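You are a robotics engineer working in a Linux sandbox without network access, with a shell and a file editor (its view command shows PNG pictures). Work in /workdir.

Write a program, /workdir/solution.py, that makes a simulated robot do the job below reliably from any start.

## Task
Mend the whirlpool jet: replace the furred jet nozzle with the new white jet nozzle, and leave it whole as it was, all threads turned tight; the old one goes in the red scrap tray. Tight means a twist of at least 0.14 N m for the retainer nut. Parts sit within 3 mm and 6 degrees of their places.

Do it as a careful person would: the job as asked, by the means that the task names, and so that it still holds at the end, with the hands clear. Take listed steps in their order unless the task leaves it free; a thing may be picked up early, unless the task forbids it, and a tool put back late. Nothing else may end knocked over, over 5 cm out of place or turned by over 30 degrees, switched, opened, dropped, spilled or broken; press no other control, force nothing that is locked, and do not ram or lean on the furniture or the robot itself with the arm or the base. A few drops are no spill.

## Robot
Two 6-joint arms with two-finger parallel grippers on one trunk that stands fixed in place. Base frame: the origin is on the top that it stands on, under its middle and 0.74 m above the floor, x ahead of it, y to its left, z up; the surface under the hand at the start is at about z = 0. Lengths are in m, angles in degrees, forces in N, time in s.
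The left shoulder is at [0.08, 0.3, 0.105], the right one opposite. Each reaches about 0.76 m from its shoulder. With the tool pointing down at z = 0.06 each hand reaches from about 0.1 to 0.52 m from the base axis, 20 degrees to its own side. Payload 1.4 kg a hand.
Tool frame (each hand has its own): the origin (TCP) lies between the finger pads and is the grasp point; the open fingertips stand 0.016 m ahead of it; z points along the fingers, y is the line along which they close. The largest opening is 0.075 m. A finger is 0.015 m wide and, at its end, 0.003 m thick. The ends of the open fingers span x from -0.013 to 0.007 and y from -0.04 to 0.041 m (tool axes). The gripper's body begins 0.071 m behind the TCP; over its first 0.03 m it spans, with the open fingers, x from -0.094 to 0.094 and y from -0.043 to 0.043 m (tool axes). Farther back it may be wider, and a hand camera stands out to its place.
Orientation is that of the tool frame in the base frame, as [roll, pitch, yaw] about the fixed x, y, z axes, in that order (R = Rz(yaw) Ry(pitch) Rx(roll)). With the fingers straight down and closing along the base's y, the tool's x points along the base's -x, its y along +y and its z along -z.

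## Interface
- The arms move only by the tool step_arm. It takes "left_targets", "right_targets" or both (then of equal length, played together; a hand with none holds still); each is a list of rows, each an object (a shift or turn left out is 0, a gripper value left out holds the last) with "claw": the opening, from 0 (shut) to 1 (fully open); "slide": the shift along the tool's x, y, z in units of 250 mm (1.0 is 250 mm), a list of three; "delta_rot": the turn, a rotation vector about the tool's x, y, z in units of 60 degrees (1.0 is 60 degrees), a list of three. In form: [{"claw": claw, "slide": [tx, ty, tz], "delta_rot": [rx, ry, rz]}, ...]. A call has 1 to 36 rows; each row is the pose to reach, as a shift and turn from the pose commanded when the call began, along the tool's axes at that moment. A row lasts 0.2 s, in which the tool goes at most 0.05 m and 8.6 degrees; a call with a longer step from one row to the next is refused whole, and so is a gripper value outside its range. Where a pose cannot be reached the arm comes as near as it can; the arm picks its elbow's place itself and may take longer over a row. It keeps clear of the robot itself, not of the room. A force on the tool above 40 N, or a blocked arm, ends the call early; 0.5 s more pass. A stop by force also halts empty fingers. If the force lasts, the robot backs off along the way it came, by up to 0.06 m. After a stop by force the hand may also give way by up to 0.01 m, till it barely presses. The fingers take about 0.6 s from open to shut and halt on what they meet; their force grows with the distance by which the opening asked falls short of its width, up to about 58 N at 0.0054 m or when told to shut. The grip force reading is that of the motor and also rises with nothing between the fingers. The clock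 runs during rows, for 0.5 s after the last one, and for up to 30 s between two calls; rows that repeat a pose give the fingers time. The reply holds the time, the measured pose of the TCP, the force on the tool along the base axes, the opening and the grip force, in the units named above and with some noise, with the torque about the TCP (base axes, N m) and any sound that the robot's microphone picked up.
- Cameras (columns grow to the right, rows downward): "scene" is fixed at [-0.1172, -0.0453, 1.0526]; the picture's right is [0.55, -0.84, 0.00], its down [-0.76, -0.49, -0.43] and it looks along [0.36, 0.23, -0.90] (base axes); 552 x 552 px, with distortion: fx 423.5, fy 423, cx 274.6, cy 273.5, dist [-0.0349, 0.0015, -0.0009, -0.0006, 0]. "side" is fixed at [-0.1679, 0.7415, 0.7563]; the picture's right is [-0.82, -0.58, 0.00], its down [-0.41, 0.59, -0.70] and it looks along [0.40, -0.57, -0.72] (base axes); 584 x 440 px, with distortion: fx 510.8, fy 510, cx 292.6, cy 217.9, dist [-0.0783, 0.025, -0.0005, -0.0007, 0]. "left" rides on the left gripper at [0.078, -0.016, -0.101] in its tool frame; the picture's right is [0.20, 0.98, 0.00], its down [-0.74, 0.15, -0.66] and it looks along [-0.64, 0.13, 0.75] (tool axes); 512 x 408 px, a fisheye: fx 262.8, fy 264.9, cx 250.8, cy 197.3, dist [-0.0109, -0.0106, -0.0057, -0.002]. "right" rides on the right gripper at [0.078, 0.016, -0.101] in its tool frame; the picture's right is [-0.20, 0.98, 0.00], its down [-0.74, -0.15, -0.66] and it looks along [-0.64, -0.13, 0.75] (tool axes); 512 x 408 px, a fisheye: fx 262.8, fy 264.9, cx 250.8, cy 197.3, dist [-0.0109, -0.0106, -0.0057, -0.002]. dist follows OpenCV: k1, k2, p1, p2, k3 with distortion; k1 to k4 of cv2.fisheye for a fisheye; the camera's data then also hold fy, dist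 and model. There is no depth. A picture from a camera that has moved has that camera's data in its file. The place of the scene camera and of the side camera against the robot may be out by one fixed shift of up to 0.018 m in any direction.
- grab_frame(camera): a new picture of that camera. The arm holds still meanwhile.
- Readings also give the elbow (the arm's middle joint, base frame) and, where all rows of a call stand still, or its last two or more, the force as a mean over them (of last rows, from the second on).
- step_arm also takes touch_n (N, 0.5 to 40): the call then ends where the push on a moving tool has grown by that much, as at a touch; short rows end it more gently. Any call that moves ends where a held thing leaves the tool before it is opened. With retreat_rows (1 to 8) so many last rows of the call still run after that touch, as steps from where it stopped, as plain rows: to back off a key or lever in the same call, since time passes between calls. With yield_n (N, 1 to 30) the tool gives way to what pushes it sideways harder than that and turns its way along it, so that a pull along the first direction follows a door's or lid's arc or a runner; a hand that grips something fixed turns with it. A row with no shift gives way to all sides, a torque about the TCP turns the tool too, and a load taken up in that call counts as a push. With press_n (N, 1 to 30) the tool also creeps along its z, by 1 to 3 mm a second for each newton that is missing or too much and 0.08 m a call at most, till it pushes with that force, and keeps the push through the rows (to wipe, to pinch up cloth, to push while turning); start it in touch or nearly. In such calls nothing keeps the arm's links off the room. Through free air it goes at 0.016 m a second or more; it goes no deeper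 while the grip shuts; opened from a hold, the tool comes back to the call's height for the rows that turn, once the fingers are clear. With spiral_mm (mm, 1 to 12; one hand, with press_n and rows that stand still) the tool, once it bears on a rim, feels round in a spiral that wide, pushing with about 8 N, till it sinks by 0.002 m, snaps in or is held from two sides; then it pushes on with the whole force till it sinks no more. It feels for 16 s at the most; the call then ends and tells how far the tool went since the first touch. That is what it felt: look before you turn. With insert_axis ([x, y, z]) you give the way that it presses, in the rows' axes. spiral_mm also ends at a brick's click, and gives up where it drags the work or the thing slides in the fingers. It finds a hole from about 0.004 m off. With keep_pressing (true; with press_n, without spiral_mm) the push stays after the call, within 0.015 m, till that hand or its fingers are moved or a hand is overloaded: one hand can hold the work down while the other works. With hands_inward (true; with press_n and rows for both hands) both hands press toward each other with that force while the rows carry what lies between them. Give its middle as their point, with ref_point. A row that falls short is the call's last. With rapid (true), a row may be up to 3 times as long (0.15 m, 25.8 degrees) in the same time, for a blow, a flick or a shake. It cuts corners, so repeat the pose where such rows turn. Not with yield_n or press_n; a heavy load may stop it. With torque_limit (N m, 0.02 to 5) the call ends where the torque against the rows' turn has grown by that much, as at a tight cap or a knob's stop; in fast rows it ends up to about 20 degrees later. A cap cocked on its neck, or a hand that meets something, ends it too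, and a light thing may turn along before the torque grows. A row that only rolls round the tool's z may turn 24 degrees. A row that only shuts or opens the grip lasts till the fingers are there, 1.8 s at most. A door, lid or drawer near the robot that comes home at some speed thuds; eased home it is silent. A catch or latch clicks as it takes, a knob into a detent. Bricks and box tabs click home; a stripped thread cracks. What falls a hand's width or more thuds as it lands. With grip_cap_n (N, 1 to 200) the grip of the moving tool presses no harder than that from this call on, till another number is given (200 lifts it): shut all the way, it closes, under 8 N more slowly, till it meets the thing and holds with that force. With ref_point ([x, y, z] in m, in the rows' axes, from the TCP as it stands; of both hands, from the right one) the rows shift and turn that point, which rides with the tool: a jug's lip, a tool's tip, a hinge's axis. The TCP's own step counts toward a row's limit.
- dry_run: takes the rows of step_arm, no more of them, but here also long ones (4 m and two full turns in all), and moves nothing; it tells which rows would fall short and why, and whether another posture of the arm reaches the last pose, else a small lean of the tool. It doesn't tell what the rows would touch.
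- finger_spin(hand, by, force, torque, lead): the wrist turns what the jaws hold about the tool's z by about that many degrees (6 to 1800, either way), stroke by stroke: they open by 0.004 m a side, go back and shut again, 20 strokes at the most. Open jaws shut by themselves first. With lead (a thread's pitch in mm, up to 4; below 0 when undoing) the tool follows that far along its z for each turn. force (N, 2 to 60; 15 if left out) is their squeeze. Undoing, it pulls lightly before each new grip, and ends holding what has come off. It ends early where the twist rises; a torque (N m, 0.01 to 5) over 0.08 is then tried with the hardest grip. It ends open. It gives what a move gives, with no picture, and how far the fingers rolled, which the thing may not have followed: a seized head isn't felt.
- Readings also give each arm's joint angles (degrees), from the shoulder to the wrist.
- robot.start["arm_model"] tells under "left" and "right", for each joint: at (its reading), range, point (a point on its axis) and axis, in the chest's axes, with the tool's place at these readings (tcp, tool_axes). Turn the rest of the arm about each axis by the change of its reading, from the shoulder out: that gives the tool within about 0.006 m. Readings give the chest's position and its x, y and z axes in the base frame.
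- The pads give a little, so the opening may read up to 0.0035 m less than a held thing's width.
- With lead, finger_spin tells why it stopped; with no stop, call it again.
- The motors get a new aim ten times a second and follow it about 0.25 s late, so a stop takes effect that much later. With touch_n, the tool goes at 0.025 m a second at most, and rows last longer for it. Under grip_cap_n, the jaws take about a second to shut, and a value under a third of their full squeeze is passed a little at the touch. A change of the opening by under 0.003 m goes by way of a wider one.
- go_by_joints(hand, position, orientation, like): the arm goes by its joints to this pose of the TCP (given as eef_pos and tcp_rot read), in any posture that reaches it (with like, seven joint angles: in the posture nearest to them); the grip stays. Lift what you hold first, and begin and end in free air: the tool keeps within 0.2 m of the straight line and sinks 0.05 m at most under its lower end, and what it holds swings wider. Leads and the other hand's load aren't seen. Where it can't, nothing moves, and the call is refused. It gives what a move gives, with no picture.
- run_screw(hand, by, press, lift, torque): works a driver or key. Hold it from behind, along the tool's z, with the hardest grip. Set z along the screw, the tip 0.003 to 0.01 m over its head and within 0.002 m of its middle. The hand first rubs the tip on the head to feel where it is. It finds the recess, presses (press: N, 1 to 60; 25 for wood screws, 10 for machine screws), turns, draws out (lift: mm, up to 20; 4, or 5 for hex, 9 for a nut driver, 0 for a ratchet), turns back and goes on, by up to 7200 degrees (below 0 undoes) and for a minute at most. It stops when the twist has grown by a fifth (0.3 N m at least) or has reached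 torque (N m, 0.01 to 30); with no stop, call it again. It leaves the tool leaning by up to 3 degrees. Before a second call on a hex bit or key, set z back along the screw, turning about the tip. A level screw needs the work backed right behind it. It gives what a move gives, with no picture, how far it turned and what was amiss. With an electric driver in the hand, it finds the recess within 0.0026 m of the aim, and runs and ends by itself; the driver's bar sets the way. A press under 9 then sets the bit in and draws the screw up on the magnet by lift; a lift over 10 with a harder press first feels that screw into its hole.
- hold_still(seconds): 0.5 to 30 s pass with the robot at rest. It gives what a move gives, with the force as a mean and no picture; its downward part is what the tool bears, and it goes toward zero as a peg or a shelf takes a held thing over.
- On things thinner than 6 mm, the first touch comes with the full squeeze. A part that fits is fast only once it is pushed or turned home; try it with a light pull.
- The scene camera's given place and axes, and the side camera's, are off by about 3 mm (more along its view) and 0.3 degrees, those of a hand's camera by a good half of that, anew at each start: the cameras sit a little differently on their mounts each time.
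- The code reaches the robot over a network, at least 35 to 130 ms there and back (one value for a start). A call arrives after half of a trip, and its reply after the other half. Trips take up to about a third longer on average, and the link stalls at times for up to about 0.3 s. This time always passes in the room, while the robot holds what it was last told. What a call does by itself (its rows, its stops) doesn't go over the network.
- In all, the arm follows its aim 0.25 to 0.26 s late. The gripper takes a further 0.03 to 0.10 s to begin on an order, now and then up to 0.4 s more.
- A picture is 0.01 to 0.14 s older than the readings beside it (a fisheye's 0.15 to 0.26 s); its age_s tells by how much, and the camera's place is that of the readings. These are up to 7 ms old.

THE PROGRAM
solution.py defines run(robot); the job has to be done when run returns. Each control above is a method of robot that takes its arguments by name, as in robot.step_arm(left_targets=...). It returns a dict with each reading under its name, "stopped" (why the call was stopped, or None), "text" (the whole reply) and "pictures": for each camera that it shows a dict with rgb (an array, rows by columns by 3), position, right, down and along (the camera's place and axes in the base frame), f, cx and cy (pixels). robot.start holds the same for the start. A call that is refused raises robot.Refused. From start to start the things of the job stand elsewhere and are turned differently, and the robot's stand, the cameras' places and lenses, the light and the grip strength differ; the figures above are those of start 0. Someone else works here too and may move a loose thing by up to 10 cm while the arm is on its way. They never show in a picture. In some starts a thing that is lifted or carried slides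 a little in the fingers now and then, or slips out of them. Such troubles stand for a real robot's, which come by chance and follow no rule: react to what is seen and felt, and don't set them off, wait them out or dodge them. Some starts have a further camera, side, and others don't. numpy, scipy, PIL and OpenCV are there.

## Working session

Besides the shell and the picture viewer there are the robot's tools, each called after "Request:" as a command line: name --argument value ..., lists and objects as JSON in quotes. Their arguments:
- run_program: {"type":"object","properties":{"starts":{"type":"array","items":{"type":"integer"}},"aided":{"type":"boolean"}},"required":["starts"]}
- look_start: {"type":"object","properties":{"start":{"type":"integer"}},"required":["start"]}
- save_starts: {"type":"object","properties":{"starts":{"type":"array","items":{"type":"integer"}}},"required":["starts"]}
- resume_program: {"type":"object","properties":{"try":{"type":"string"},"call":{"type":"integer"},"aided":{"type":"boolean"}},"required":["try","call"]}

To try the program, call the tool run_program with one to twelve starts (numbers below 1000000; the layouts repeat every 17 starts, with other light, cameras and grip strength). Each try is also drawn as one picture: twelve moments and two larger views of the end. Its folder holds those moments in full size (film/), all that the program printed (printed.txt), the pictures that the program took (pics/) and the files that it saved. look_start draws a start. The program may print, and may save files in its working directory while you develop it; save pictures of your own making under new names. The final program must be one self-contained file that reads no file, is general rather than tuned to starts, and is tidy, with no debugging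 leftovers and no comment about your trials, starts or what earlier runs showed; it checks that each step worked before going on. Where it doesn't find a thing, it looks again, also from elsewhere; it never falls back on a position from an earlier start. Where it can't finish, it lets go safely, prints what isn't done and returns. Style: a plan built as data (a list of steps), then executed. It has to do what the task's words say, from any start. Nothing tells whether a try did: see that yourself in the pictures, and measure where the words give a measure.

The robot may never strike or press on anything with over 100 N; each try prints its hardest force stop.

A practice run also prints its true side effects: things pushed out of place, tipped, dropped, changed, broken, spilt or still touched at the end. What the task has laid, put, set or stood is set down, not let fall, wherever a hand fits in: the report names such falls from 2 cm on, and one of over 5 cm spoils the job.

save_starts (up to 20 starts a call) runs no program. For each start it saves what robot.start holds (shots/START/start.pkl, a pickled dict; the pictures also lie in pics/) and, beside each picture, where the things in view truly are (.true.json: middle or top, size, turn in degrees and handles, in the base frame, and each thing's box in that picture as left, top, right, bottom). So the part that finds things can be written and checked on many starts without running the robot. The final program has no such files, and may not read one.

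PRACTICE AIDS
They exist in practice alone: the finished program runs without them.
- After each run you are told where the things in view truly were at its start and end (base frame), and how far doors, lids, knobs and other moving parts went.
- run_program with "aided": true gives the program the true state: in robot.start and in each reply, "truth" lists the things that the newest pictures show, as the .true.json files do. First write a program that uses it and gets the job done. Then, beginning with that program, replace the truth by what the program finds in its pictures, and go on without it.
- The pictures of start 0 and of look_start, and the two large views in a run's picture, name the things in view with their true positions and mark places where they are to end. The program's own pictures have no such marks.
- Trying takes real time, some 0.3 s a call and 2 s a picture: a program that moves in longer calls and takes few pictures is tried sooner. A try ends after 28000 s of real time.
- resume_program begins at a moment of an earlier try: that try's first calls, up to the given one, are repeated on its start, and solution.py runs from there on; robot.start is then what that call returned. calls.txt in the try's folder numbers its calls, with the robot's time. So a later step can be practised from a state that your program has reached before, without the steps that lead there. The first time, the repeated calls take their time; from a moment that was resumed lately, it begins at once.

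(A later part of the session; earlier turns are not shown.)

```bash
cd /workdir && cat src/p5_job.py
```

```text
# ---------------------------------------------------------------- knowing where things are

ROOMY = 18 * MM             # more clearance than this is no better
CRAMPED = -5 * MM           # the hand's shape is taken generously, but less clearance than this will not do
SLIDE = 16 * MM             # a carried part may sink so far in the fingers
SURVEY_HEIGHT = 0.16
ELBOW_ROOM = 0.19           # this far from its base the arm can turn its hand any way
REACH = 0.47                # from an arm's base
MOVED = 0.13                # a thing that was moved is looked for this far round
LOOKS = 20                  # in one search
YAWS = np.arange(-120, 121, 10)
FOOT_HALF, FOOT_TOP = np.array([36, 100]) * MM, 8 * MM      # the plate on which an arm stands
BENCH = grid(np.arange(0.0, 0.52, 4 * MM), np.arange(-0.6, 0.6, 4 * MM), [0.0])


class Workplace:
    """The robot at the bench: what it knows of the things there, and how it looks and moves among them."""

    def __init__(self, robot):
        self.robot = robot
        self.arms = [Arm(robot, hand) for hand in ('left', 'right')]
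        self.scene_shift = np.zeros(3)      # how far the scene camera is from its given place
        self.overview = []                  # the pictures from which the table is mapped
        self.table = Table([])
        self.side = np.inf                  # the y at which the table ends; beyond it there may be a wall
        self.jet = None                     # the middle of the plate's top, as last seen
        self.level_jet = None               # the same, over all the survey's views
        self.tray = None
        self.fitted = [FURRED, NUT, RING]   # the parts on the jet
        self.places = {}                    # the poses of the loose parts
        self.dropped = set()                # the loose parts that may have come to rest any way up
        self.held = None
        self.in_hand = None                 # the held part's pose in the tool's frame
        self.as_gripped = None              # the same when the fingers shut
        self.failed_grips = []              # poses of the tool in which it did not get hold of a loose part
        self.failed_spots = []              # places at which a part could not be set down

    @property
    def middle(self):
        """The jet's place on the table."""
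        return self.jet[:3, 3] * [1, 1, 0]

    # ---- obstacles

    def stack(self):
        return [Block.round(self.middle, BOSS_RADIUS, PLATE_TOP + BOSS_HEIGHT)] + [
            Block.round(self.middle, part.radius, PLATE_TOP + part.seat + part.height) for part in self.fitted]

    def things(self, without=()):
        """What is known to stand on the table."""
        blocks = [Block(frame(arm.base), FOOT_HALF, FOOT_TOP) for arm in self.arms]
        if self.jet is not None:
            blocks += [Block(self.jet, PLATE_HALF, PLATE_TOP), Block(self.jet, BOARD_HALF, BOARD_TOP)]
            blocks += [] if 'stack' in without else self.stack()
        if self.tray is not None and 'tray' not in without:
            blocks.append(Block(self.tray, TRAY_HALF, TRAY_RIM))
        for part, pose in self.places.items():
            if part not in without:
                hull = apply(pose, part.hull)
                blocks.append(Block.round(hull.mean(0), length((hull - hull.mean(0))[:, :2]).max(), hull[:, 2].max()))
        return blocks

    def blocks(self, without=()):
        mast = [Block.round(np.zeros(3), 30 * MM, 1.0), Block.round(np.zeros(3), 52 * MM, 50 * MM)]
        shoulders = [Block.round(arm.base, 45 * MM, 0.05 if 'shoulders' in without else 0.2) for arm in self.arms]
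        wall = [Block(frame((self.side + np.sign(self.side)) * Y), np.ones(2), 1.0)] if np.isfinite(self.side) else []
        return self.things(without) + mast + shoulders + wall

    def floor(self, part, place):
        """The height of the highest thing under a part that is held over this place."""
        below = [block for block in self.things([part, 'tray']) if block.distance(place * [1, 1, 0]) < 0.7 * part.radius]
        return max([block.top for block in below], default=0.0)

    def map_table(self):
        self.table = Table([self.without_things(view) for view in self.overview], self.side)

    def body(self, opening=None):
        """Points on the hand and on what it holds, should that slide, in the tool's frame."""
        points = self.arm.surface(self.arm.width if opening is None else opening)
        if self.held is None:
            return points
        return np.vstack([points, apply(self.in_hand, self.held.hull[::3]) + SLIDE * Z])

    def room(self, tools, body, without=()):
        """For each pose of the tool, the least distance from the hand to an obstacle; what is unknown counts less."""
        points = np.array([np.vstack([apply(tool, body), self.arm.motor(tool)]) for tool in tools])
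        known = np.min([block.distance(points).min(-1) for block in self.blocks(without)], axis=0)
        unknown = self.table.distance(points).min(-1)
        return np.minimum(known, np.where(unknown < 0, 0.3 * unknown, unknown) + 3 * MM)

    def in_sight(self, eye, part, pose):
        """The share of the part that no other thing hides from the eye."""
        marks = apply(pose, part.hull[::5]) + 2 * MM * Z
        rays = marks[:, None] + np.linspace(0.04, 0.7, 24)[:, None] * (eye - marks)[:, None]
        return np.mean(np.min([block.distance(rays).min(-1) for block in self.things([part, 'tray'])], axis=0) > 0)

    # ---- moving

    def choose(self, tools, merits, body, without=(), rise=0.0):
        """Which of these poses of the tool is best, counting the room round the hand there and on its way up?"""
        room = np.min([self.room([shifted(tool, lift * Z) for tool in tools], body, without)
                       for lift in np.linspace(0, rise, 1 + int(rise / (25 * MM)))], axis=0)
        merits = merits + np.minimum(room, ROOMY) + 2 * np.minimum(room - 4 * MM, 0)
        options = [(index, margin) for index in np.flatnonzero(room > CRAMPED) for margin in (12 * MM, 6 * MM, 0)]
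        for index, margin in sorted(options, key=lambda option: -merits[option[0]] - option[1]):
            if self.arm.can_take(tools[index], rise, margin):
                return index
        raise Trouble('the hand has no room there')

    def travel(self, goal, pace=25 * MM):
        """Up as far as needed, across, and down to a pose."""
        arm = self.arm
        goal = arm.eased(goal)
        stations = self.route([arm.pose, goal])
        if not arm.keeps_off_itself(*stations):
            stations = self.route([arm.pose, self.outward(arm.pose), self.outward(goal), goal])
        if stations[0][2, 3] - arm.pose[2, 3] > 3 * MM:
            self.expect(arm.line(stations[0], pace))
        for station in stations[1:]:
            self.expect(arm.swing(station, pace))
        if stations[-1][2, 3] - goal[2, 3] > 3 * MM:
            self.expect(arm.line(goal, pace))

    def outward(self, pose):
        """The pose moved away from the arm's base and the mast to where the hand can turn freely."""
        for middle in (np.zeros(3), self.arm.base):
            away = (pose[:3, 3] - middle) * [1, 1, 0]
            pose = shifted(pose, max(0, ELBOW_ROOM - length(away)) * unit(away))
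        return pose

    def route(self, poses):
        """The poses raised to the least common height at which the way between them is clear."""
        arm, body, routes = self.arm, self.body(), []
        lowest = max(pose[2, 3] for pose in poses)
        for height in np.arange(lowest, max(lowest + MM, 0.25), 8 * MM):
            stations = [arm.eased(shifted(pose, (height - pose[2, 3]) * Z)) for pose in poses]
            joints = [arm.actual.solve(pose) for pose in stations]
            tools = [arm.actual.pose(step) for a, b in zip(joints[:-1], joints[1:]) for step in np.linspace(a, b, 16)]
            over_table = min(apply(tool, body)[:, 2].min() for tool in tools)
            room = min(self.room(tools, body, ['shoulders']).min(), over_table - 32 * MM, 10 * MM)
            routes.append((room - 0.02 * height, stations))
            if room >= 10 * MM:
                break
        return max(routes, key=lambda route: route[0])[1]

    def expect(self, stopped):
        """Check that a move ran to its end and that nothing was lost on the way."""
        if self.held is not None and self.arm.width < self.held.width - 6 * MM:
            part, self.held = self.held, None
            if part not in self.fitted:
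                place = (self.arm.pose @ self.in_hand)[:3, 3] * [1, 1, 0]
                self.places[part] = frame(place + self.floor(part, place) * Z)
                self.dropped.add(part)
            raise Trouble(f'the {part.name} slipped out of the fingers')
        if stopped:
            raise Trouble(stopped)

    def rise(self, height, pace=12 * MM):
        self.expect(self.arm.line(self.arm.eased(shifted(self.arm.pose, height * Z)), pace))

    # ---- looking

    def look(self):
        """A picture of the hand's camera in which the hand and what it holds are masked."""
        view = self.arm.look()
        if self.held is not None:
            self.see_held(view)
            view.hide(apply(self.arm.pose @ self.in_hand, self.held.hull), 4)
        return view

    def look_at(self, place, heights, part=WHITE, near=None):
        """Take the hand's camera to where it would show a part at this place, if it can with the tool turned as in near."""
        arm = self.arm
        near = arm.pose if near is None else near
        tools = [frame(place * [1, 1, 0] + height * Z, downward(arm.bearing(place) + yaw)) @ frame(back * X)
                 for yaw in YAWS[::2] for back in (0, -30 * MM, 35 * MM) for height in heights]
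        merits = np.array([0.03 * self.in_sight(apply(tool, arm.mount[:3, 3]), part, frame(place)) - 0.05 * tool[2, 3]
                           - 5e-5 * length(difference(tool, near)[3:]) - 0.05 * length(tool[:2, 3] - place[:2])
                           for tool in tools])
        if self.held is None:
            arm.opening = FULL_OPENING
        tools = [arm.eased(tool) for tool in tools]
        self.travel(tools[self.choose(tools, merits, self.body(arm.opening or None))])
        return self.look()

    def look_about(self, last, part=WHITE):
        """Aim the hand's camera at the nearest place that it has not shown yet, and so on: outward from where a thing
        was last, and from the jet. Gives each aim with a picture of that camera and one of the scene camera."""
        unseen = self.possible(part, patch(self.middle, 0.38, 20 * MM), 30 * MM)
        unseen = unseen[(length(unseen - self.arm.base) < REACH) & (unseen[:, 0] > 20 * MM)]
        unseen = unseen[np.minimum(length(unseen - last), length(unseen - self.middle) + 50 * MM).argsort()]
        for _ in range(LOOKS):
            if not len(unseen):
                return
            aim, unseen = unseen[0], unseen[length(unseen - unseen[0]) > 40 * MM]
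            with suppress(Trouble):
                view = self.look_at(aim, (0.13, 0.16), part)
                shown = self.without_things(view, [part, 'tray']).shows(part, unseen)
                unseen = unseen[~shown | (length(unseen - aim) > MOVED)]
                yield aim, [view, self.look_from_above()]

    def look_from_above(self, pictures=None):
        picture = (pictures or self.robot.grab_frame(camera='scene')['pictures'])['scene']
        view = View(picture, shifted(View.given_pose(picture), self.scene_shift))
        for arm in self.arms:
            arm.hide_in(view)
        return view

    def without_things(self, view, without=()):
        masked = view.copy()
        for block in self.things(without):
            masked.hide(block.hull, 2)
        return masked

    def see_held(self, view):
        """The held part may have slid or pivoted between the pads: take a new pose where that fits clearly better."""
        def fit(angle):
            pivot = frame(PAD * Z, turn(angle * Y)) @ frame(-PAD * Z)
            guess = self.arm.pose @ pivot @ self.as_gripped @ frame(-6 * MM * Z)
            return fit_part(view, self.held, guess, (5 * MM, MM, 12 * MM), (3, 0.6, 4, 0.6, 1.5))

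        _, unchanged = view.fit(self.held.outline, self.arm.pose @ self.in_hand, np.full(6, 0.01), reaches=[1.5])
        (pose, share), least = fit(0), max(0.45, unchanged + 0.1)
        if max(share, unchanged) < 0.45:
            (pose, share), least = best_of(map(fit, (-10, 10, -20, 20, -30, 30))), 0.65
        if share > least:
            self.in_hand = inverse(self.arm.pose) @ pose

    def see_jet(self, view):
        """Take the jet's pose from a picture of the hand's camera, if it shows clearly there."""
        masked = view.copy()
        for block in self.stack():
            masked.hide(block.hull)
        if self.level_jet is None:
            pose, share = best_of([fit_plate(masked, self.jet), find_plate(masked, self.jet[:3, 3])])
        else:
            pose, share = fit_plate(masked, self.level_jet, 1.0)
        clear = share > 0.55 and (self.level_jet is None or abs(difference(pose, self.level_jet)).max() < 6)
        if clear:
            self.jet = pose
        return clear

    def on_jet(self, height, yaw=0.0, jet=None):
        """A frame on the jet's axis, at this height over the plate and turned by yaw from the arm's bearing."""
        jet = self.jet if jet is None else jet
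        return frame(apply(jet, height * Z), aligning(Z, jet[:3, 2]) @ turn((self.arm.bearing(jet[:3, 3]) + yaw) * Z))

    def see_fitted(self, view, part):
        """How far (mm) the part stands above its seat, how far off the axis (mm) and how tilted; None if not there."""
        seat = self.on_jet(part.seat)
        pose, share = fit_part(view, part, shifted(seat, 3 * MM * Z), (3 * MM, 3 * MM, 6 * MM), (1, 1, 4, 1.5, 1.5))
        miss = inverse(seat) @ pose
        sight = apply(inverse(seat), view.eye) - miss[:3, 3]
        foot = miss[:3, 3] - sight * (miss[:2, 3] @ sight[:2]) / (sight[:2] @ sight[:2])
        return (foot[2] / MM, length(foot[:2]) / MM, angle_between(miss[:3, 2], Z)) if share > 0.4 else None

    def see_tray(self, views):
        pose, score = best_of(find_rectangle(view, view.red, TRAY_HALF, 0.7 * TRAY_RIM, BENCH) for view in views)
        if score > 0.6:
            self.tray = pose
        return score > 0.6

    def possible(self, part, places, gap=3 * MM):
        """Those of the places at which the part can stand: on the table and this far from the other things."""
        aside = np.min([block.distance(places + 10 * MM * Z) for block in self.blocks([part, 'tray', 'stack'])], axis=0)
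        return places[np.minimum(aside, self.table.read(self.table.to_beyond, places)) > gap]

    def likely_places(self, part, views, around, reach):
        """Places within reach of a point at which the part may stand, the likeliest first."""
        places = self.possible(part, patch(around, reach, 2.5 * MM))
        sightings, maps = [], []
        for view in views:
            view = self.without_things(view, [part, 'tray'])
            near = view.overlooks(places)
            scores = np.zeros(len(places))
            scores[near] = part_scores(view.copy(), part, np.eye(3), places[near])
            maps.append((view, scores))
            sightings += peaks(places, scores, 0.3)
        merits = []
        for place in sightings:
            close = length(places - place) < 12 * MM
            votes = [scores[close].max() for view, scores in maps if view.shows(part, place)]
            merits.append((sum(votes) + 0.35) / (len(votes) + 1))
        ranked = []
        for index in np.argsort(-np.array(merits)):
            if merits[index] > 0.35 and all(length(sightings[index] - place) > 25 * MM for place in ranked):
                ranked.append(sightings[index])
        return ranked

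    def fallen_poses(self, part, view, around):
        """How a dropped part rests, if it shows: standing or lying on the table or the plate, or askew on the jet."""
        floors = np.vstack([self.possible(part, patch(around * [1, 1, 0], MOVED, 3 * MM)),
                            apply(self.jet, grid(*[span(half, 3 * MM) for half in PLATE_HALF], [0.0]))])
        floors = floors[view.overlooks(floors)]
        stack = apply(self.jet, grid(span(12, 3), span(12, 3), np.arange(0, 42, 3)) * MM)
        options = [(stance[:3, :3], floors + stance[:3, 3]) for stance in part.stances]
        guesses = []
        for rotation, places in options + [(turn(tilt), stack) for tilt in patch(0, 24, 12)]:
            scores = part_scores(view, part, rotation, places, 2)
            guesses += [(frame(place, rotation), scores.max()) for place in peaks(places, scores, 0.3)[:1]]
        fits = [fit_part(view, part, guess, (3 * MM,) * 3, (4, 4, 4, 6, 6))
                for guess, _ in sorted(guesses, key=lambda guess: -guess[1])[:6]]
        return [pose for pose, share in sorted(fits, key=lambda fit: -fit[1])[:1] if share > 0.4]

    def see_loose(self, view, part, reach):
        """Find the part within reach of its last known place."""
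        guess = self.places[part]
        on_table = guess[2, 3] < 0.7 * PLATE_TOP
        if on_table and self.in_sight(view.eye, part, guess) < 1:
            view = view.copy()
            view.hide(Block(self.jet, PLATE_HALF, PLATE_TOP).hull, 2)
        places = self.possible(part, patch(guess[:3, 3], reach, 1.5 * MM))
        for place in peaks(places, part_scores(view, part, guess[:3, :3], places, 2), 0.2):
            pose, share = fit_part(view, part, frame(place, guess[:3, :3]), (3 * MM,) * 3, (4, 4, 2.5, 1, 1))
            if share > (0.5 if on_table else 0.4):
                self.places[part] = frame(pose[:3, 3], guess[:3, :3])
                return True
        return False
```

```bash
cd /workdir && cat src/p6_steps.py
```

```text
# ---------------------------------------------------------------- the steps

ATTEMPTS = 6                # at each step
STROKE = 95                 # the hand turns the nut from so far on one side to so far on the other
PITCH = 2.1 * MM
SLACK = 3.7 * MM            # a part that stops no higher than this over its goal has gone in
AIMS = np.array([0 * X, 0 * X, Y, -Y, X, -X]) * MM      # beside the jet's axis, for one try after the other
STEEPEST = 47               # the most that the tool leans to stand a part on the table
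SNUG, TIGHT = 0.13, 0.42    # N m; the second is a reading, which includes the wrist's friction


def grip_pose(part, lean=0.0):
    """The tool's pose in the frame of the part that it holds."""
    return frame(part.grasp * Z, turn(lean * Y) @ downward(0)) @ frame(-PAD * Z)


class Job(Workplace):
    """The steps of the job. Each checks its own result and raises Trouble if it may have to be done again."""

    # ---- survey

    def take(self, arm):
        self.arm = arm
        self.map_table()

    def glimpse(self, arm, swing):
        """A picture of the scene camera, taken while this arm is swung toward the middle."""
        self.take(arm)
        bearing = -swing * np.sign(arm.base[1])
        self.travel(frame(arm.base + turn(bearing * Z) @ (ELBOW_ROOM * X) + SURVEY_HEIGHT * Z, downward(bearing)))
        view = self.look_from_above()
        self.travel(arm.chain.tool)
        return view

    def jet_is_at(self, guess):
        """Look closely with the nearer hand."""
        self.take(min(self.arms, key=lambda arm: length(arm.base - guess[:3, 3])))
        view = self.look_at(guess[:3, 3], [SURVEY_HEIGHT])
        masked = view.copy()
        masked.hide(apply(guess, RING.hull), 0)
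        pose, share = find_plate(masked, guess[:3, 3])
        if share > 0.55 and fit_part(view, RING, pose, (3 * MM,) * 3, (2, 2, 2, 1, 1))[1] > 0.4:
            self.jet = pose
            self.map_table()
        else:
            self.travel(self.arm.chain.tool)
        return self.jet is not None

    def find_jet(self):
        self.overview, doubtful = [self.look_from_above(self.robot.start['pictures'])], []
        for view in chain(self.overview[:], (self.glimpse(arm, swing) for swing in (40, 65) for arm in self.arms)):
            self.overview = [view]
            guess, score = find_rectangle(view, view.pale, PLATE_HALF, PLATE_TOP, BENCH)
            if score < 0.75:
                doubtful.append((score, guess))
            elif self.jet_is_at(guess):
                return
        if not any(self.jet_is_at(guess) for _, guess in sorted(doubtful, key=lambda fit: -fit[0])):
            raise Trouble('the jet was not found')

    def survey(self):
        """Look at the jet from several sides: that tells the arm's own errors and shows the table round about."""
        arm, shots, pictures = self.arm, [], self.overview[-1:]
        middle, outward = self.middle, unit(self.middle - arm.base)
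        for yaw, shift, height in [(85, 0, 0.15), (0, 0.02, 0.16), (-85, 0, 0.15), (-40, 0, 0.13), (40, 0, 0.13)]:
            self.travel(frame(middle + shift * outward + height * Z, downward(arm.bearing(middle) + yaw)))
            view = arm.look()
            if self.see_jet(view):
                shots.append((view, arm.joints, inverse(view.pose) @ self.jet))
            if abs(yaw) > 60:
                pictures.append(self.look_from_above())
        if len(shots) < 4:
            raise Trouble('the jet does not show clearly')
        self.calibrate(shots)
        for view, joints, _ in shots:
            view.pose = arm.actual.pose(joints) @ arm.mount
        places = patch(self.jet[:3, 3], 40 * MM, 2 * MM)
        pose, score = best_of(find_rectangle(view, view.pale, PLATE_HALF, PLATE_TOP, places) for view in pictures)
        if score > 0.5:
            self.scene_shift += self.jet[:3, 3] - pose[:3, 3]
            for view in pictures:
                view.pose = shifted(view.pose, self.jet[:3, 3] - pose[:3, 3])
        self.overview = [shot[0] for shot in shots] + pictures
        self.see_tray(self.overview)
        self.side = find_side([self.without_things(view) for view, *_ in shots], arm.base)
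        self.map_table()

    def calibrate(self, shots):
        """Find the camera's mount and the joints' offsets with which all pictures show the jet level and at one place."""
        arm = self.arm
        shifts = [shift for shift in (arm.find_fingers(view) for view, *_ in shots) if shift is not None]
        if shifts:
            arm.mount = shifted(arm.mount, -np.median(shifts, axis=0))

        def unpacked(guess):
            return arm.chain.corrected(guess[:6], guess[6] * MM), frame([*guess[7:9] * MM, PLATE_TOP], turn(guess[9] * Z))

        def misses(guess):
            actual, jet = unpacked(guess)
            off = np.array([difference(jet, actual.pose(joints) @ arm.mount @ seen) for _, joints, seen in shots])
            off[:, 5] = wrapped(off[:, 5], 180)
            return np.r_[(off / [1, 1, 0.6, 0.4, 0.4, 0.4]).ravel(), guess[:7] / [0.3, 0.7, 1.5, 3, 3, 3, 3]]

        start = np.r_[np.zeros(7), self.jet[:2, 3] / MM, heading(self.jet[:3, 0])]
        arm.actual, self.jet = unpacked(least_squares(misses, start, loss='soft_l1').x)
        self.level_jet = self.jet

    def find_tray(self):
        if self.tray is None and not any(self.see_tray(views) for _, views in self.look_about(self.middle)):
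            raise Trouble('the tray was not found')

    def find_spare(self, part):
        places = self.likely_places(part, self.overview, self.middle, 0.3)
        self.places[part] = frame(places[0] if places else self.middle)
        self.locate(part)
        self.map_table()

    # ---- gripping and letting go

    def close_on(self, part, pose):
        """Shut the fingers on the part, which has this pose; they bring it to their middle."""
        self.arm.set_fingers(0.0, 5, grip_cap_n=part.squeeze)
        if abs(self.arm.width - part.width) > 3.5 * MM:
            self.arm.set_fingers(part.opening)
            raise Trouble(f'the fingers did not close on the {part.name}')
        met = inverse(self.arm.pose) @ pose
        self.held = part
        self.in_hand = self.as_gripped = shifted(met, -met[1, 3] * Y)

    def grasp(self, part, pose, grip):
        """Lower the open fingers round the part and shut them."""
        self.expect(self.arm.line(pose @ grip, 6 * MM))
        if difference(pose @ grip, self.arm.pose)[2] > 6:
            raise Trouble(f'the fingers do not get round the {part.name}')
        self.arm.settle(pose @ grip, MM)
        self.close_on(part, pose)

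    def let_go(self):
        part, self.held = self.held, None
        self.arm.relax()
        self.arm.set_fingers(part.opening)

    def lower(self, goal, most=14 * MM):
        """Lower the held part toward where the tool has this pose, till it bears. Returns how far above it stops."""
        arm = self.arm
        aim = arm.pose[2, 3] - goal[2, 3]
        while True:
            aim = max(aim - 5 * MM, -most)
            self.expect(arm.line(shifted(goal, aim * Z), 2.5 * MM, free=False))
            above = arm.pose[2, 3] - goal[2, 3]
            if above - aim > 2.8 * MM or aim <= -most:
                return above

    # ---- taking the jet apart

    def grip_fitted(self, part, yaw=0.0):
        arm = self.arm
        arm.opening = part.opening
        clear = part.seat + part.height - part.grasp + 14 * MM
        self.travel(self.on_jet(clear, yaw) @ grip_pose(part))
        view = self.look()
        self.see_jet(view)
        seen = self.see_fitted(view, part)
        rise = np.clip(seen[0] * MM, 0, 10 * MM) if seen and part == NUT else 0
        self.grasp(part, self.on_jet(part.seat + rise, yaw), grip_pose(part))

    def lift_off(self, part):
        """Draw the held part up off the jet."""
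        self.fitted.remove(part)
        yaw = heading((self.arm.pose @ self.in_hand)[:3, 0]) - self.arm.bearing(self.middle)
        goal = self.on_jet(self.floor(part, self.middle) - PLATE_TOP + 12 * MM, yaw)
        self.expect(self.arm.line(goal @ inverse(self.in_hand), 4 * MM))

    def pull_off(self, part):
        if part in self.fitted:
            self.grip_fitted(part)
            self.lift_off(part)

    def stroke(self, start, end, foot, climb, step=6.5, **options):
        """Turn the tool about the jet's axis, from yaw to yaw, as if it held the nut with its foot that high."""
        shares = np.linspace(0, 1, 2 + int(abs(end - start) / step))[1:]
        return self.arm.through([self.on_jet(foot + share * climb, start + share * (end - start), self.level_jet)
                                 @ grip_pose(NUT) for share in shares], **options)

    def nut_pose(self):
        """Yaw and height over the plate of a nut in the hand's usual grip."""
        pose = self.arm.pose @ inverse(grip_pose(NUT))
        return wrapped(heading(pose[:3, 0]) - self.arm.bearing(self.level_jet[:3, 3])), pose[2, 3] - PLATE_TOP

    def regrip(self, yaw, foot):
        arm = self.arm
        self.let_go()
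        self.expect(self.stroke(self.nut_pose()[0], yaw, foot, 0, 7.5))
        pose = self.on_jet(foot, yaw, self.level_jet)
        arm.settle(pose @ grip_pose(NUT), 1.5 * MM, 2)
        self.close_on(NUT, pose)

    def unscrew(self, part):
        if part not in self.fitted:
            return
        self.grip_fitted(part, -STROKE)
        foot, climb = self.nut_pose()[1], PITCH * 2 * STROKE / 360
        for _ in range(14):
            self.expect(self.stroke(self.nut_pose()[0], STROKE, self.nut_pose()[1], climb, free=False))
            before = self.arm.pose
            self.expect(self.arm.line(shifted(before, 7 * MM * Z), 4 * MM, free=False))
            if self.arm.pose[2, 3] - before[2, 3] > 4.5 * MM:
                self.lift_off(part)
                return
            foot = min(foot + climb, part.seat + 8 * MM)
            self.regrip(-STROKE, foot)
        raise Trouble('the nut does not come off')

    # ---- loose parts

    @property
    def lean(self):
        """How far the tool leans from the axis of the part that it holds."""
        along = inverse(self.in_hand)[:3, 2]
        return np.degrees(np.arctan2(-along[0], -along[2]))

    def best_pose(self, part, options, merits, without=()):
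        """That of these upright poses in which the held part is best set down, tipped as far as the grip demands."""
        tip = LYING if abs(self.lean) > 80 else max(0, abs(self.lean) - STEEPEST)
        options = [pose @ part.tipped(-np.sign(self.lean) * tip) for pose in options]
        tools = [pose @ inverse(self.in_hand) for pose in options]
        return options[self.choose(tools, merits, self.arm.surface(part.opening), without, 0.08)]

    def hover(self, pose):
        """Hold the part over a pose. Returns a picture."""
        self.travel(shifted(pose, 32 * MM * Z) @ inverse(self.in_hand))
        return self.look()

    def set_down(self, part, pose):
        """Stand the held part in the pose below it. Returns a picture of it there."""
        arm = self.arm
        self.expect(arm.line(shifted(pose, 6 * MM * Z) @ inverse(self.in_hand), 8 * MM))
        if self.lower(pose @ inverse(self.in_hand)) > 6 * MM:
            raise Trouble(f'something is in the way of the {part.name}')
        place = (arm.pose @ self.in_hand)[:3, 3] * [1, 1, 0] + pose[2, 3] * Z
        self.places[part] = frame(place, pose[:3, :3]) if lies(pose) else frame(place)
        self.let_go()
        self.rise(part.height + 15 * MM)
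        view = self.look()
        if self.see_loose(view, part, 15 * MM):
            return view
        self.locate(part)
        return self.look()

    def spots(self):
        """Bare places on the table, and how good each is for parking a part."""
        spots = patch(self.middle, 0.28, 12 * MM)
        reach = length(spots - self.arm.base)
        room = np.minimum(self.table.read(self.table.to_doubtful, spots) + 15 * MM,
                          np.min([block.distance(spots) for block in self.blocks()], axis=0))
        merits = (np.minimum(room, 75 * MM) - 0.06 * length(spots - self.jet[:3, 3])
                  - np.maximum(0, 0.17 - reach) - 0.3 * np.maximum(0, reach - 0.32)
                  - 0.5 * np.maximum(0, 0.19 - length(spots)) - 0.2 * np.maximum(0, 0.17 - abs(spots[:, 1] - self.side))
                  - 0.4 * np.maximum(0, 0.1 - self.table.read(self.table.to_beyond, spots)))
        for failed in self.failed_spots:
            merits -= 0.05 * (length(spots - failed) < 0.09)
        best = [index for index in np.argsort(-merits) if room[index] > 45 * MM][:40]
        return spots[best], merits[best]

    def put_aside(self, part):
        self.fetch(part)
        spots, merits = self.spots()
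        if not len(spots):
            raise Trouble('there is no room on the table')
        yaws = np.arange(-60, 61, 30) if abs(self.lean) < STEEPEST else np.array([-110, -90, -70, 70, 90, 110])
        options = [frame(spot, turn((self.arm.bearing(spot) + yaw) * Z)) for spot in spots for yaw in yaws]
        upright = self.room([pose @ grip_pose(part) for pose in options], self.arm.surface(part.opening))
        merits = (merits[:, None] - 5e-5 * abs(yaws)).ravel() + 2 * np.minimum(upright - 8 * MM, 0)
        pose = self.best_pose(part, options, merits)
        self.failed_spots.append(pose[:3, 3])
        self.hover(pose)
        self.set_down(part, pose)
        self.failed_spots.pop()

    def scrap(self, part):
        self.fetch(part)
        ways = grid(YAWS, [0, -20, 20])
        for _ in range(4):
            self.find_tray()
            if not self.see_tray([self.look_at(self.tray[:3, 3], (0.12, 0.15)), self.look_from_above()]):
                self.tray = None
                continue
            places = apply(self.tray, ways[:, 1:] * MM * Y) * [1, 1, 0] + TRAY_FLOOR * Z
            options = [frame(place, turn((self.arm.bearing(place) + yaw) * Z)) for place, yaw in zip(places, ways[:, 0])]
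            pose = self.best_pose(part, options, -abs(ways) @ [5e-5, 1e-4], ['tray'])
            if in_tray(self.hover(pose), pose[:3, 3]):
                break
        else:
            raise Trouble('the tray does not show clearly')
        if not in_tray(self.set_down(part, pose), self.places[part][:3, 3]):
            raise Trouble(f'the {part.name} is not in the tray')

    def plan_grip(self, part):
        """The part's pose, turned about its axis to suit the hand, and the tool's pose in its frame."""
        arm, (axis, place) = self.arm, self.places[part][:3, 2:].T
        ways = grid(YAWS, [0, -12, 12, -24, 24])
        if lies(self.places[part]):
            ways = np.array([(wrapped(heading(side * axis) - arm.bearing(place)), side * (slant - LYING))
                             for side in (1, -1) for slant in ([0] if part == FURRED else [0, 38])])
        poses = [frame(place, aligning(Z, axis) @ turn((arm.bearing(place) + yaw) * Z)) for yaw, _ in ways]
        tools = [pose @ grip_pose(part, lean) for pose, (_, lean) in zip(poses, ways)]
        sight = [self.in_sight(apply(tool, arm.mount[:3, 3]) + 20 * MM * Z, part, poses[0]) for tool in tools]
        failures = [sum(abs(difference(tool, failed)).max() < 15 for failed in self.failed_grips) for tool in tools]
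        merits = (0.006 * np.array(sight) - 0.015 * np.array(failures)
                  - ROOMY * (ways[:, 1] != 0) - abs(ways) @ [3e-5, 2e-4])
        best = self.choose(tools, merits, arm.surface(part.opening), [part], 0.06)
        return poses[best], grip_pose(part, ways[best, 1])

    def confirm(self, part, pose):
        """Look closely whether the part rests in or near this pose, and note where."""
        last, self.places[part] = self.places[part], pose
        with suppress(Trouble):
            for _ in range(2):
                near, place = None, self.places[part][:3, 3]
                with suppress(Trouble):
                    near = np.matmul(*self.plan_grip(part))
                view = self.look_at(place, np.array([0.085, 0.11, 0.14]) + 0.8 * place[2], part, near)
                if self.see_loose(view, part, 20 * MM):
                    return True
                if not self.see_loose(view, part, MOVED):
                    break
        self.places[part] = last
        return False

    def candidates(self, part):
        """Poses in which a loose part may be, from its last place outward."""
        last = self.places[part][:3, 3]
        if part in self.dropped:
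            for yaw in (0, 70, -70):
                with suppress(Trouble):
                    side = frame(rotation=downward(self.arm.bearing(last) + yaw))
                    yield from self.fallen_poses(part, self.look_at(last, np.array([0.12, 0.15]) + 0.4 * last[2], part, side), last)
        else:
            yield self.places[part]
        for aim, views in self.look_about(last, part):
            yield from map(frame, self.likely_places(part, views, aim, MOVED)[:2])
            if part in self.dropped:
                yield from self.fallen_poses(part, views[0], aim)

    def locate(self, part):
        """Make sure of a loose part's place; if it is not where it was, look about for it."""
        refuted = []
        for pose in self.candidates(part):
            if all(length(pose[:3, 3] - other[:3, 3]) > 20 * MM or pose[:3, 2] @ other[:3, 2] < 0.95 for other in refuted):
                if self.confirm(part, pose):
                    self.dropped.discard(part)
                    return
                refuted.append(pose)
        self.dropped.add(part)
        raise Trouble(f'the {part.name} was not found')

    def approach(self, part):
        """Take the open fingers to just over the part, after it if it is moved. Returns its pose and the grip."""
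        arm = self.arm
        for _ in range(4):
            self.locate(part)
            pose, grip = self.plan_grip(part)
            over = (part.height - part.grasp + 16 * MM) * Z
            arm.opening = part.opening
            self.travel(shifted(pose @ grip, over), 15 * MM)
            view = self.look()
            if self.see_loose(view, part, 10 * MM) or self.in_sight(view.eye, part, pose) < 0.7:
                if length(self.places[part][:2, 3] - pose[:2, 3]) < 6 * MM:
                    pose = frame(self.places[part][:3, 3], pose[:3, :3])
                    arm.settle(shifted(pose @ grip, over), 2 * MM, 2)
                    return pose, grip
        raise Trouble(f'the {part.name} does not stay in its place')

    def fetch(self, part):
        """Have the part in the hand."""
        if self.held != part:
            pose, grip = self.approach(part)
            self.failed_grips.append(pose @ grip)
            self.grasp(part, pose, grip)
            self.failed_grips.pop()
            del self.places[part]
            self.rise(max(30 * MM, self.floor(part, pose[:3, 3]) + 12 * MM - pose[2, 3]), 8 * MM)
            self.look()

    # ---- putting the jet together

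    def line_up(self, height, yaw, aim):
        """Bring the held part down over the jet in short steps, looking before each, till its foot is that high."""
        for _ in range(3):
            for above in (9 * MM, 4 * MM, 0):
                self.expect(self.arm.line(self.on_jet(height + above, yaw) @ aim @ inverse(self.in_hand), 3 * MM))
                self.see_jet(self.look())
            miss = difference(self.arm.pose @ self.in_hand, self.on_jet(height, yaw) @ aim)
            if not self.grip_is_true():
                raise Trouble(f'the {self.held.name} has shifted in the fingers')
            if length(miss[:2]) < 1.2 and length(miss[3:5]) < 1.5:
                break

    def grip_is_true(self):
        miss = difference(inverse(grip_pose(self.held)), self.in_hand)
        return length(miss[3:5]) < 7 and abs(miss[0]) < 7 and abs(miss[2]) < 7

    def bring(self, part, yaw):
        """Hold the part over the jet. If it sits askew in the fingers, set it down and take it anew."""
        top = self.floor(part, self.middle) - PLATE_TOP
        for _ in range(ATTEMPTS):
            if self.held is None and self.fitted == [WHITE]:
                self.straighten(WHITE)
            self.fetch(part)
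            if self.grip_is_true():
                self.travel(self.on_jet(top + 14 * MM, yaw) @ inverse(self.in_hand))
                self.see_jet(self.look())
                if self.grip_is_true():
                    return
            self.put_aside(part)
        raise Trouble(f'the {part.name} does not stay straight in the fingers')

    def rub(self, goal, above):
        """Move the held part in growing circles on the rim that stops it so far above its goal. True if it drops in."""
        for radius in np.arange(1.5, 5) * MM:
            path = [shifted(goal, point) for point in circle(radius, above - 3.5 * MM, 12)[0]]
            self.expect(self.arm.through(path, free=False))
            if self.arm.pose[2, 3] - goal[2, 3] < above - 2 * MM:
                return True
        return False

    def insert(self, part, yaw, entry, rim, depth):
        """Lower the part onto the jet. Its foot is lined up at the height entry, may catch at rim and ends at depth."""
        self.bring(part, yaw)
        for aim in map(frame, AIMS + part.parallax * X):
            self.line_up(entry + 3 * MM, yaw, aim)
            self.arm.sounds.clear()
            goal = self.on_jet(depth, yaw) @ aim @ inverse(self.in_hand)
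            above = self.lower(goal, 5 * MM)
            if SLACK < above < rim - depth + 5 * MM and self.rub(goal, above):
                above = self.lower(goal, 5 * MM)
            if above <= SLACK:
                self.fitted.append(part)
                return
        self.back_off()
        self.put_aside(part)
        raise Trouble(f'the {part.name} does not go into its place')

    def sits(self, part):
        """Look, from several sides if need be, whether the part sits in its place."""
        self.rise(max(0.115 - self.arm.pose[2, 3], 20 * MM))
        for yaw in (0, -50, 50):
            if yaw or length(self.arm.pose[:2, 3] - self.jet[:2, 3]) > 20 * MM:
                self.travel(frame(self.middle + 0.12 * Z, downward(self.arm.bearing(self.middle) + yaw)))
            view = self.look()
            self.see_jet(view)
            seen = self.see_fitted(view, part)
            if seen and np.all(np.array(seen) < [1.8, 2.5, 5]):
                return True
        return False

    def pinch(self, part, yaw):
        """Close the fingers gently on a nozzle's stem, from below upward: that stands it up between them."""
        arm = self.arm
        arm.opening = 66 * MM
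        self.travel(self.on_jet(part.seat + part.height - part.grasp + 14 * MM, yaw) @ grip_pose(part))
        self.see_jet(self.look())
        for opening, low in millimetres((66, 9), (56, 7), (48, 4), (40, 1), (30, 0)):
            arm.opening = opening
            self.expect(arm.line(self.on_jet(part.seat - low, yaw) @ grip_pose(part), 6 * MM, free=False, grip_cap_n=10))
        arm.set_fingers(0.0, 5)
        arm.set_fingers(50 * MM)

    def straighten(self, part):
        """Make sure that the nozzle stands upright in its socket."""
        yaws = [45, -45, 90, 0]
        while not self.sits(part):
            if not yaws:
                raise Trouble(f'the {part.name} does not sit in its place')
            self.pinch(part, yaws.pop(0))

    def seat(self, part):
        self.pull_off(part)
        self.insert(part, 0, BOSS_HEIGHT, BOSS_HEIGHT, part.seat)
        self.let_go()
        self.straighten(part)

    def tighten(self):
        """Turn the nut on slowly. True once it stands against the full twist."""
        yaw, height = self.nut_pose()
        if not self.stroke(yaw, yaw - 30, height, 0, 1.2, free=False, torque_limit=2 * SNUG):
            return False
        yaw, height = self.nut_pose()
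        for step in np.arange(1, 14) * 1.5:
            self.expect(self.stroke(yaw - step, yaw - step, height, 0, free=False))
            if self.arm.twist > TIGHT:
                return True
        return False

    def screw_on(self, part):
        self.unscrew(part)
        self.insert(part, STROKE, BOSS_HEIGHT + 8 * MM, BOSS_HEIGHT, part.seat + 6 * MM)
        foot, sink = part.seat + 6.5 * MM, PITCH * 2 * STROKE / 360
        for _ in range(14):
            yaw, height = self.nut_pose()
            if self.stroke(yaw, -STROKE, height - 3 * MM, -sink, free=False, torque_limit=SNUG):
                if self.nut_pose()[0] < 45 - STROKE:
                    self.regrip(20, foot)
                if self.tighten():
                    break
            else:
                foot = max(foot - sink, part.seat)
            self.regrip(STROKE, foot)
        else:
            raise Trouble(f'the {part.name} does not get tight')
        self.let_go()
        if not self.sits(part):
            raise Trouble(f'the {part.name} is tight but not home')

    def snap_on(self, part):
        arm = self.arm
        self.pull_off(part)
        self.insert(part, 0, NUT.seat + NUT.height, NUT.seat + NUT.height, 3 * MM)
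        home = self.on_jet(part.seat) @ inverse(self.in_hand)
        for depth in np.arange(8, 29, 4) * MM:
            if not arm.sounds:
                self.expect(arm.through([shifted(home, -depth * Z)] * 2, free=False))
        snapped = bool(arm.sounds)
        self.let_go()
        if not (snapped and self.sits(part)):
            raise Trouble(f'the {part.name} has not snapped home')

    # ---- after trouble, and at the end

    def back_off(self):
        """Get the hand out of whatever it was doing."""
        if self.held in self.fitted:
            self.let_go()
        self.arm.relax()
        self.arm.line(self.arm.eased(shifted(self.arm.pose, max(0, 0.135 - self.arm.pose[2, 3]) * Z)), 12 * MM)

    def give_up(self):
        """Free the hand: set what it holds down on a bare spot, or else on whatever is below it."""
        for _ in range(ATTEMPTS):
            if self.held is not None:
                with suppress(Trouble, self.robot.Refused):
                    self.put_aside(self.held)
                self.back_off()
        if self.held is not None:
            with suppress(Trouble, self.robot.Refused):
                self.lower(shifted(self.arm.pose, -(self.arm.pose @ self.in_hand)[2, 3] * Z))
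            self.let_go()
        with suppress(Trouble, self.robot.Refused):
            self.stand_clear()

    def stand_clear(self):
        self.arm.opening = FULL_OPENING
        self.rise(max(0, SURVEY_HEIGHT - self.arm.pose[2, 3]))


# ---------------------------------------------------------------- the plan

PLAN = [
    ('find the jet', Job.find_jet),
    ('survey the bench', Job.survey),
    ('find the scrap tray', Job.find_tray),
    ('find the white nozzle', Job.find_spare, WHITE),
    ('pull the trim ring off', Job.pull_off, RING),
    ('put the trim ring aside', Job.put_aside, RING),
    ('unscrew the retainer nut', Job.unscrew, NUT),
    ('put the retainer nut aside', Job.put_aside, NUT),
    ('take the furred nozzle out', Job.pull_off, FURRED),
    ('put the furred nozzle in the scrap tray', Job.scrap, FURRED),
    ('seat the white nozzle', Job.seat, WHITE),
    ('screw the retainer nut on tight', Job.screw_on, NUT),
    ('snap the trim ring on', Job.snap_on, RING),
    ('stand clear', Job.stand_clear),
]


def attempt(job, title, step, *parts):
    for _ in range(ATTEMPTS):
        try:
            step(job, *parts)
            return True
        except (Trouble, job.robot.Refused) as trouble:
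            print(f'{title}: {trouble}')
            job.back_off()
    return False


def run(robot):
    job = Job(robot)
    for index, entry in enumerate(PLAN):
        if not attempt(job, *entry):
            job.give_up()
            print('not done: ' + '; '.join(title for title, *_ in PLAN[index:]))
            return
```

```bash
cd /workdir && cat dev/mk.sh dev/scen.py dev/drop.py dev/rp.py dev/harness.py; echo ----; cat dev/trace.py; ls; ls dev
```

```text
#!/bin/bash
# usage: [SRC=dir] mk.sh "[('019_start29',339),...]"|None [extra files]
r=${1:-None}; shift; cd /workdir/dev; { cat ${SRC:-../src}/p*.py "$@"; cat trace.py; echo "RESUME=$r"; cat harness.py; } > ../solution.py; python3 -m py_compile ../solution.py

SCENARIOS=[
 [('lift','t',(0,0,0),0),('lift','r',(0,0,0),0),('lift','f',(0,0,0),0),('fetch','w',(0,0,0),0),('fetch','w',(0,0,20),0)],
 [('lift','t',(3,0,5),0),('lift','r',(3,0,0),0),('lift','f',(5,0,0),0),('fetch','w',(0,0,0),-45)],
 [('lift','t',(-6,2,10),0),('lift','r',(-6,0,0),0),('lift','f',(-12,0,5),0),('fetch','w',(0,0,0),8),('fetch','w',(0,0,50),0)],
 [('lift','f',(0,30,10),0),('fetch','w',(0,0,10),-40)],
]

# ---- development: deliberate drops, to practise the recovery ----
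import os as _os
_SCEN=SCENARIOS[0]
for _i in range(len(SCENARIOS)):
    try: _os.mkdir('/workdir/dev/claims/%d'%_i); _SCEN=SCENARIOS[_i]; break
    except FileExistsError: pass
_todo=list(_SCEN)
def _maybe(job,when,part):
    for e in _todo:
        if e[0]==when and e[1]==part.name[:1]:
            _todo.remove(e); a=job.arm; shift,tilt=np.array(e[2])*MM,e[3]
            p=a.pose; a.line(frame(p[:3,3]+p[:3,:3]@(shift*[1,1,-1]),p[:3,:3]@turn(tilt*Y)),10*MM)
            print('DROP',e); a.set_fingers(min(0.075,part.width+(16 if part.ball else 8)*MM),3); a.set_fingers(0.0,5)
            print('  fell to',[(t['centre'],t['tilt']) for t in a.reply.get('truth',[]) if part.name.split()[0] in t['name']])
            job.expect(None); return
_lift,_fetch=Job.lift_off,Job.fetch
def _l(job,part): _lift(job,part); _maybe(job,'lift',part)
def _f(job,part):
    had=job.held==part; _fetch(job,part)
    if not had: _maybe(job,'fetch',part)
Job.lift_off,Job.fetch=_l,_f
# replay helper: job=replay('026_36',call) gives the Job as it stood when that call had returned
import sys; sys.path.insert(0,'/workdir/dev')
from lib import *
class Stop(BaseException): pass
def replay(run,call,hook=None):
    past=pickle.load(open('/workdir/runs/%s/calls.pkl'%run.replace('_','_start'),'rb'))
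    class R:
        Refused=KeyError; start=past[0][2]; i=0
        def __getattr__(s,n):
            def f(**k):
                if R.i>=call: raise Stop
                R.i+=1; assert past[R.i][0]==n,(R.i,n); return past[R.i][2]
            return f
    job=Job(R()); job.R=R
    if hook: hook(job)
    try:
        for e in PLAN: attempt(job,*e)
    except (Stop,IndexError): pass
    except AssertionError as e: print("diverged",run,e,file=sys.stderr)
    return job,past

# ---- development harness ----
import pickle as _pk, sys as _sys, traceback as _tb
class _Rec:
    def __init__(s,robot,past):
        s.robot=robot; s.Refused=robot.Refused; s.past=past; s.calls=[past[0] if past else ('start',{},robot.start)]; s.start=s.calls[0][2]
    def __getattr__(s,name):
        def f(**kw):
            i=len(s.calls)
            if i<len(s.past):
                if s.past[i][0]!=name: raise RuntimeError('replay differs at %d: %s %s'%(i,name,s.past[i][0]))
                o=s.past[i][2]
            else: o=getattr(s.robot,name)(**kw)
            s.calls.append((name,kw,o)); return o
        return f
_run=run
def run(robot):
    global REC
    past=[]
    for name,call in RESUME or []:
        past=_pk.load(open('/workdir/runs/%s/calls.pkl'%name,'rb'))[:call+1]
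        if np.abs(np.array(past[-1][2].get('left_eef_pos',9))-robot.start['left_eef_pos']).max()<0.002 and abs(past[-1][2]['t']-robot.start['t'])<3: break
    else:
        if RESUME: raise RuntimeError('no record fits')
    REC=r=_Rec(robot,past); out=_sys.stdout; f=open('log.txt','w',buffering=1)
    class W:
        new=True
        def write(s,t):
            if s.new and t: f.write('[%d] '%(len(r.calls)-1))
            f.write(t); s.new=t.endswith('\n')
        def flush(s): pass
    _sys.stdout=W()
    try: _run(r)
    except Exception: _tb.print_exc(file=f); _tb.print_exc(limit=-2,file=out)
    finally:
        _sys.stdout=out; f.close(); _pk.dump(r.calls,open('calls.pkl','wb'))
----

# ---- development tracing ----
np.set_printoptions(precision=1,suppress=True,linewidth=220)
_SHORT={'white jet nozzle':'W','chrome trim ring':'R','furred jet nozzle':'F','retainer nut':'N','red scrap tray':'T','seat ring':'S'}
def _fmt(x):
    if isinstance(x,Part): return x.name
    if isinstance(x,View): return 'view'
    if isinstance(x,np.ndarray) and x.shape==(4,4): return '<%s z%s y%.0f>'%(x[:3,3]*1000,np.degrees(x[:2,2]),heading(x[:3,0]))
    if isinstance(x,np.ndarray): return str(x*1000) if x.size<=3 else '..'
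    if isinstance(x,(float,np.floating)): return '%.3g'%x
    if isinstance(x,(tuple,list)): return '('+', '.join(_fmt(y) for y in x[:5])+')'
    return str(x)
def _wrap(owner,name,before=False,after=None,args=True):
    f=owner[name] if isinstance(owner,dict) else getattr(owner,name)
    def g(*a,**k):
        b=a if isinstance(owner,dict) else a[1:]
        if before: print('==',name,_fmt(b) if args else '')
        r=f(*a,**k)
        if after: after(name,a,k,r)
        return r
    if isinstance(owner,dict): owner[name]=g
    else: setattr(owner,name,g)
def _play(n,a,k,r):
    s=a[0]; o=s.reply; h=s.hand
    ex=[l for l in o['text'].split('\n') if not l.startswith(('t:','left_','right_','chest','left joints','right joints'))]
    print('  mv t%.0f n%d'%(o['t'],len(a[1])),_fmt(s.pose),'lag',a[1][-1]-s.joints,'F',np.array(o.get(h+'_mean force',o[h+'_force'])),'Tz %.2f w %.1f'%(o[h+'_torque'][2],o[h+'_grip_width']*1000),ex or '')
def _truth(n,a,k,r):
    o=REC.calls[-1][2]
    print('  look',' '.join('%s%s/%.0f/%.0f'%(_SHORT[t['name']],np.round(np.array(t['centre'])*1000).astype(int),t['yaw'],t['tilt']) for t in o.get('truth',[]) if t['name'] in _SHORT))
_res=lambda n,a,k,r: print('  ',n,_fmt([x for x in a if isinstance(x,Part)]),'->',_fmt(r))
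_wrap(Arm,'play',after=_play); _wrap(Arm,'look',after=_truth); _wrap(Arm,'find_fingers',after=_res)
for _n in ['fit_part','find_plate','in_tray']: _wrap(globals(),_n,after=_res)
_wrap(Workplace,'see_jet',after=lambda n,a,k,r:print('   jet',_fmt(a[0].jet),'held',_fmt(inverse(a[0].jet)@a[0].arm.pose@a[0].in_hand) if a[0].held else ''))
_wrap(Workplace,'see_held',after=lambda n,a,k,r:print('   in_hand',_fmt(a[0].in_hand)))
_wrap(Workplace,'see_tray',after=lambda n,a,k,r:print('   tray',r,_fmt(a[0].tray)))
_wrap(Arm,'keeps_off_itself',after=lambda n,a,k,r:r or print('   DRY',REC.calls[-1][2]['text'][:90]))
for _n in ['see_fitted','likely_places','fallen_poses']: _wrap(Workplace,_n,after=_res)
for _n in ['rub','lower','plan_grip','tighten','confirm','sits']: _wrap(Job,_n,after=_res)
def _step(t,f):
    def g(job,*p):
        global JOB
        JOB=job; print('=====',t); r=f(job,*p)
        if 'survey' in t: print('   offsets',job.arm.chain.home-job.arm.actual.home,'jet',_fmt(job.jet),'mount',_fmt(job.arm.mount),job.scene_shift*1000,'wall',job.side)
        return r
    return g
PLAN=[(s[0],_step(s[0],s[1]),*s[2:]) for s in PLAN]
__pycache__
data
data2
data3
data4
dev
pics
runs
shots
solution.py
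src
start0
v
ba0.pkl
ba0.py
base0.py
cam.py
chain.py
core1.py
det.py
drop.py
e1.py
e10.py
e11.py
e12.py
e13.py
e2.py
e3.py
e4.py
e5.py
e6.py
e7.py
e8.py
e9.py
ed.py
ev.py
harness.py
ins.py
ins2.py
jd.py
kin.py
lg.sh
lib.py
ls_pics.py
mem.py
mk.sh
mkdata2.py
mkdata3.py
mkdata4.py
mont.py
moves.pkl
moves.py
multi.py
pf.py
plot.py
replay.py
rp.py
scen.py
show.py
slide.py
slips.py
src_018
src_019
src_027
src_028
src_029
src_036
src_037
src_038
src_before_018
src_pre_drop
t1.py
t2.py
t3.py
t4.py
tb.py
tr.sh
trace.py
tru.py
x_rub.py
x_tap.py
x_tilt.py
```

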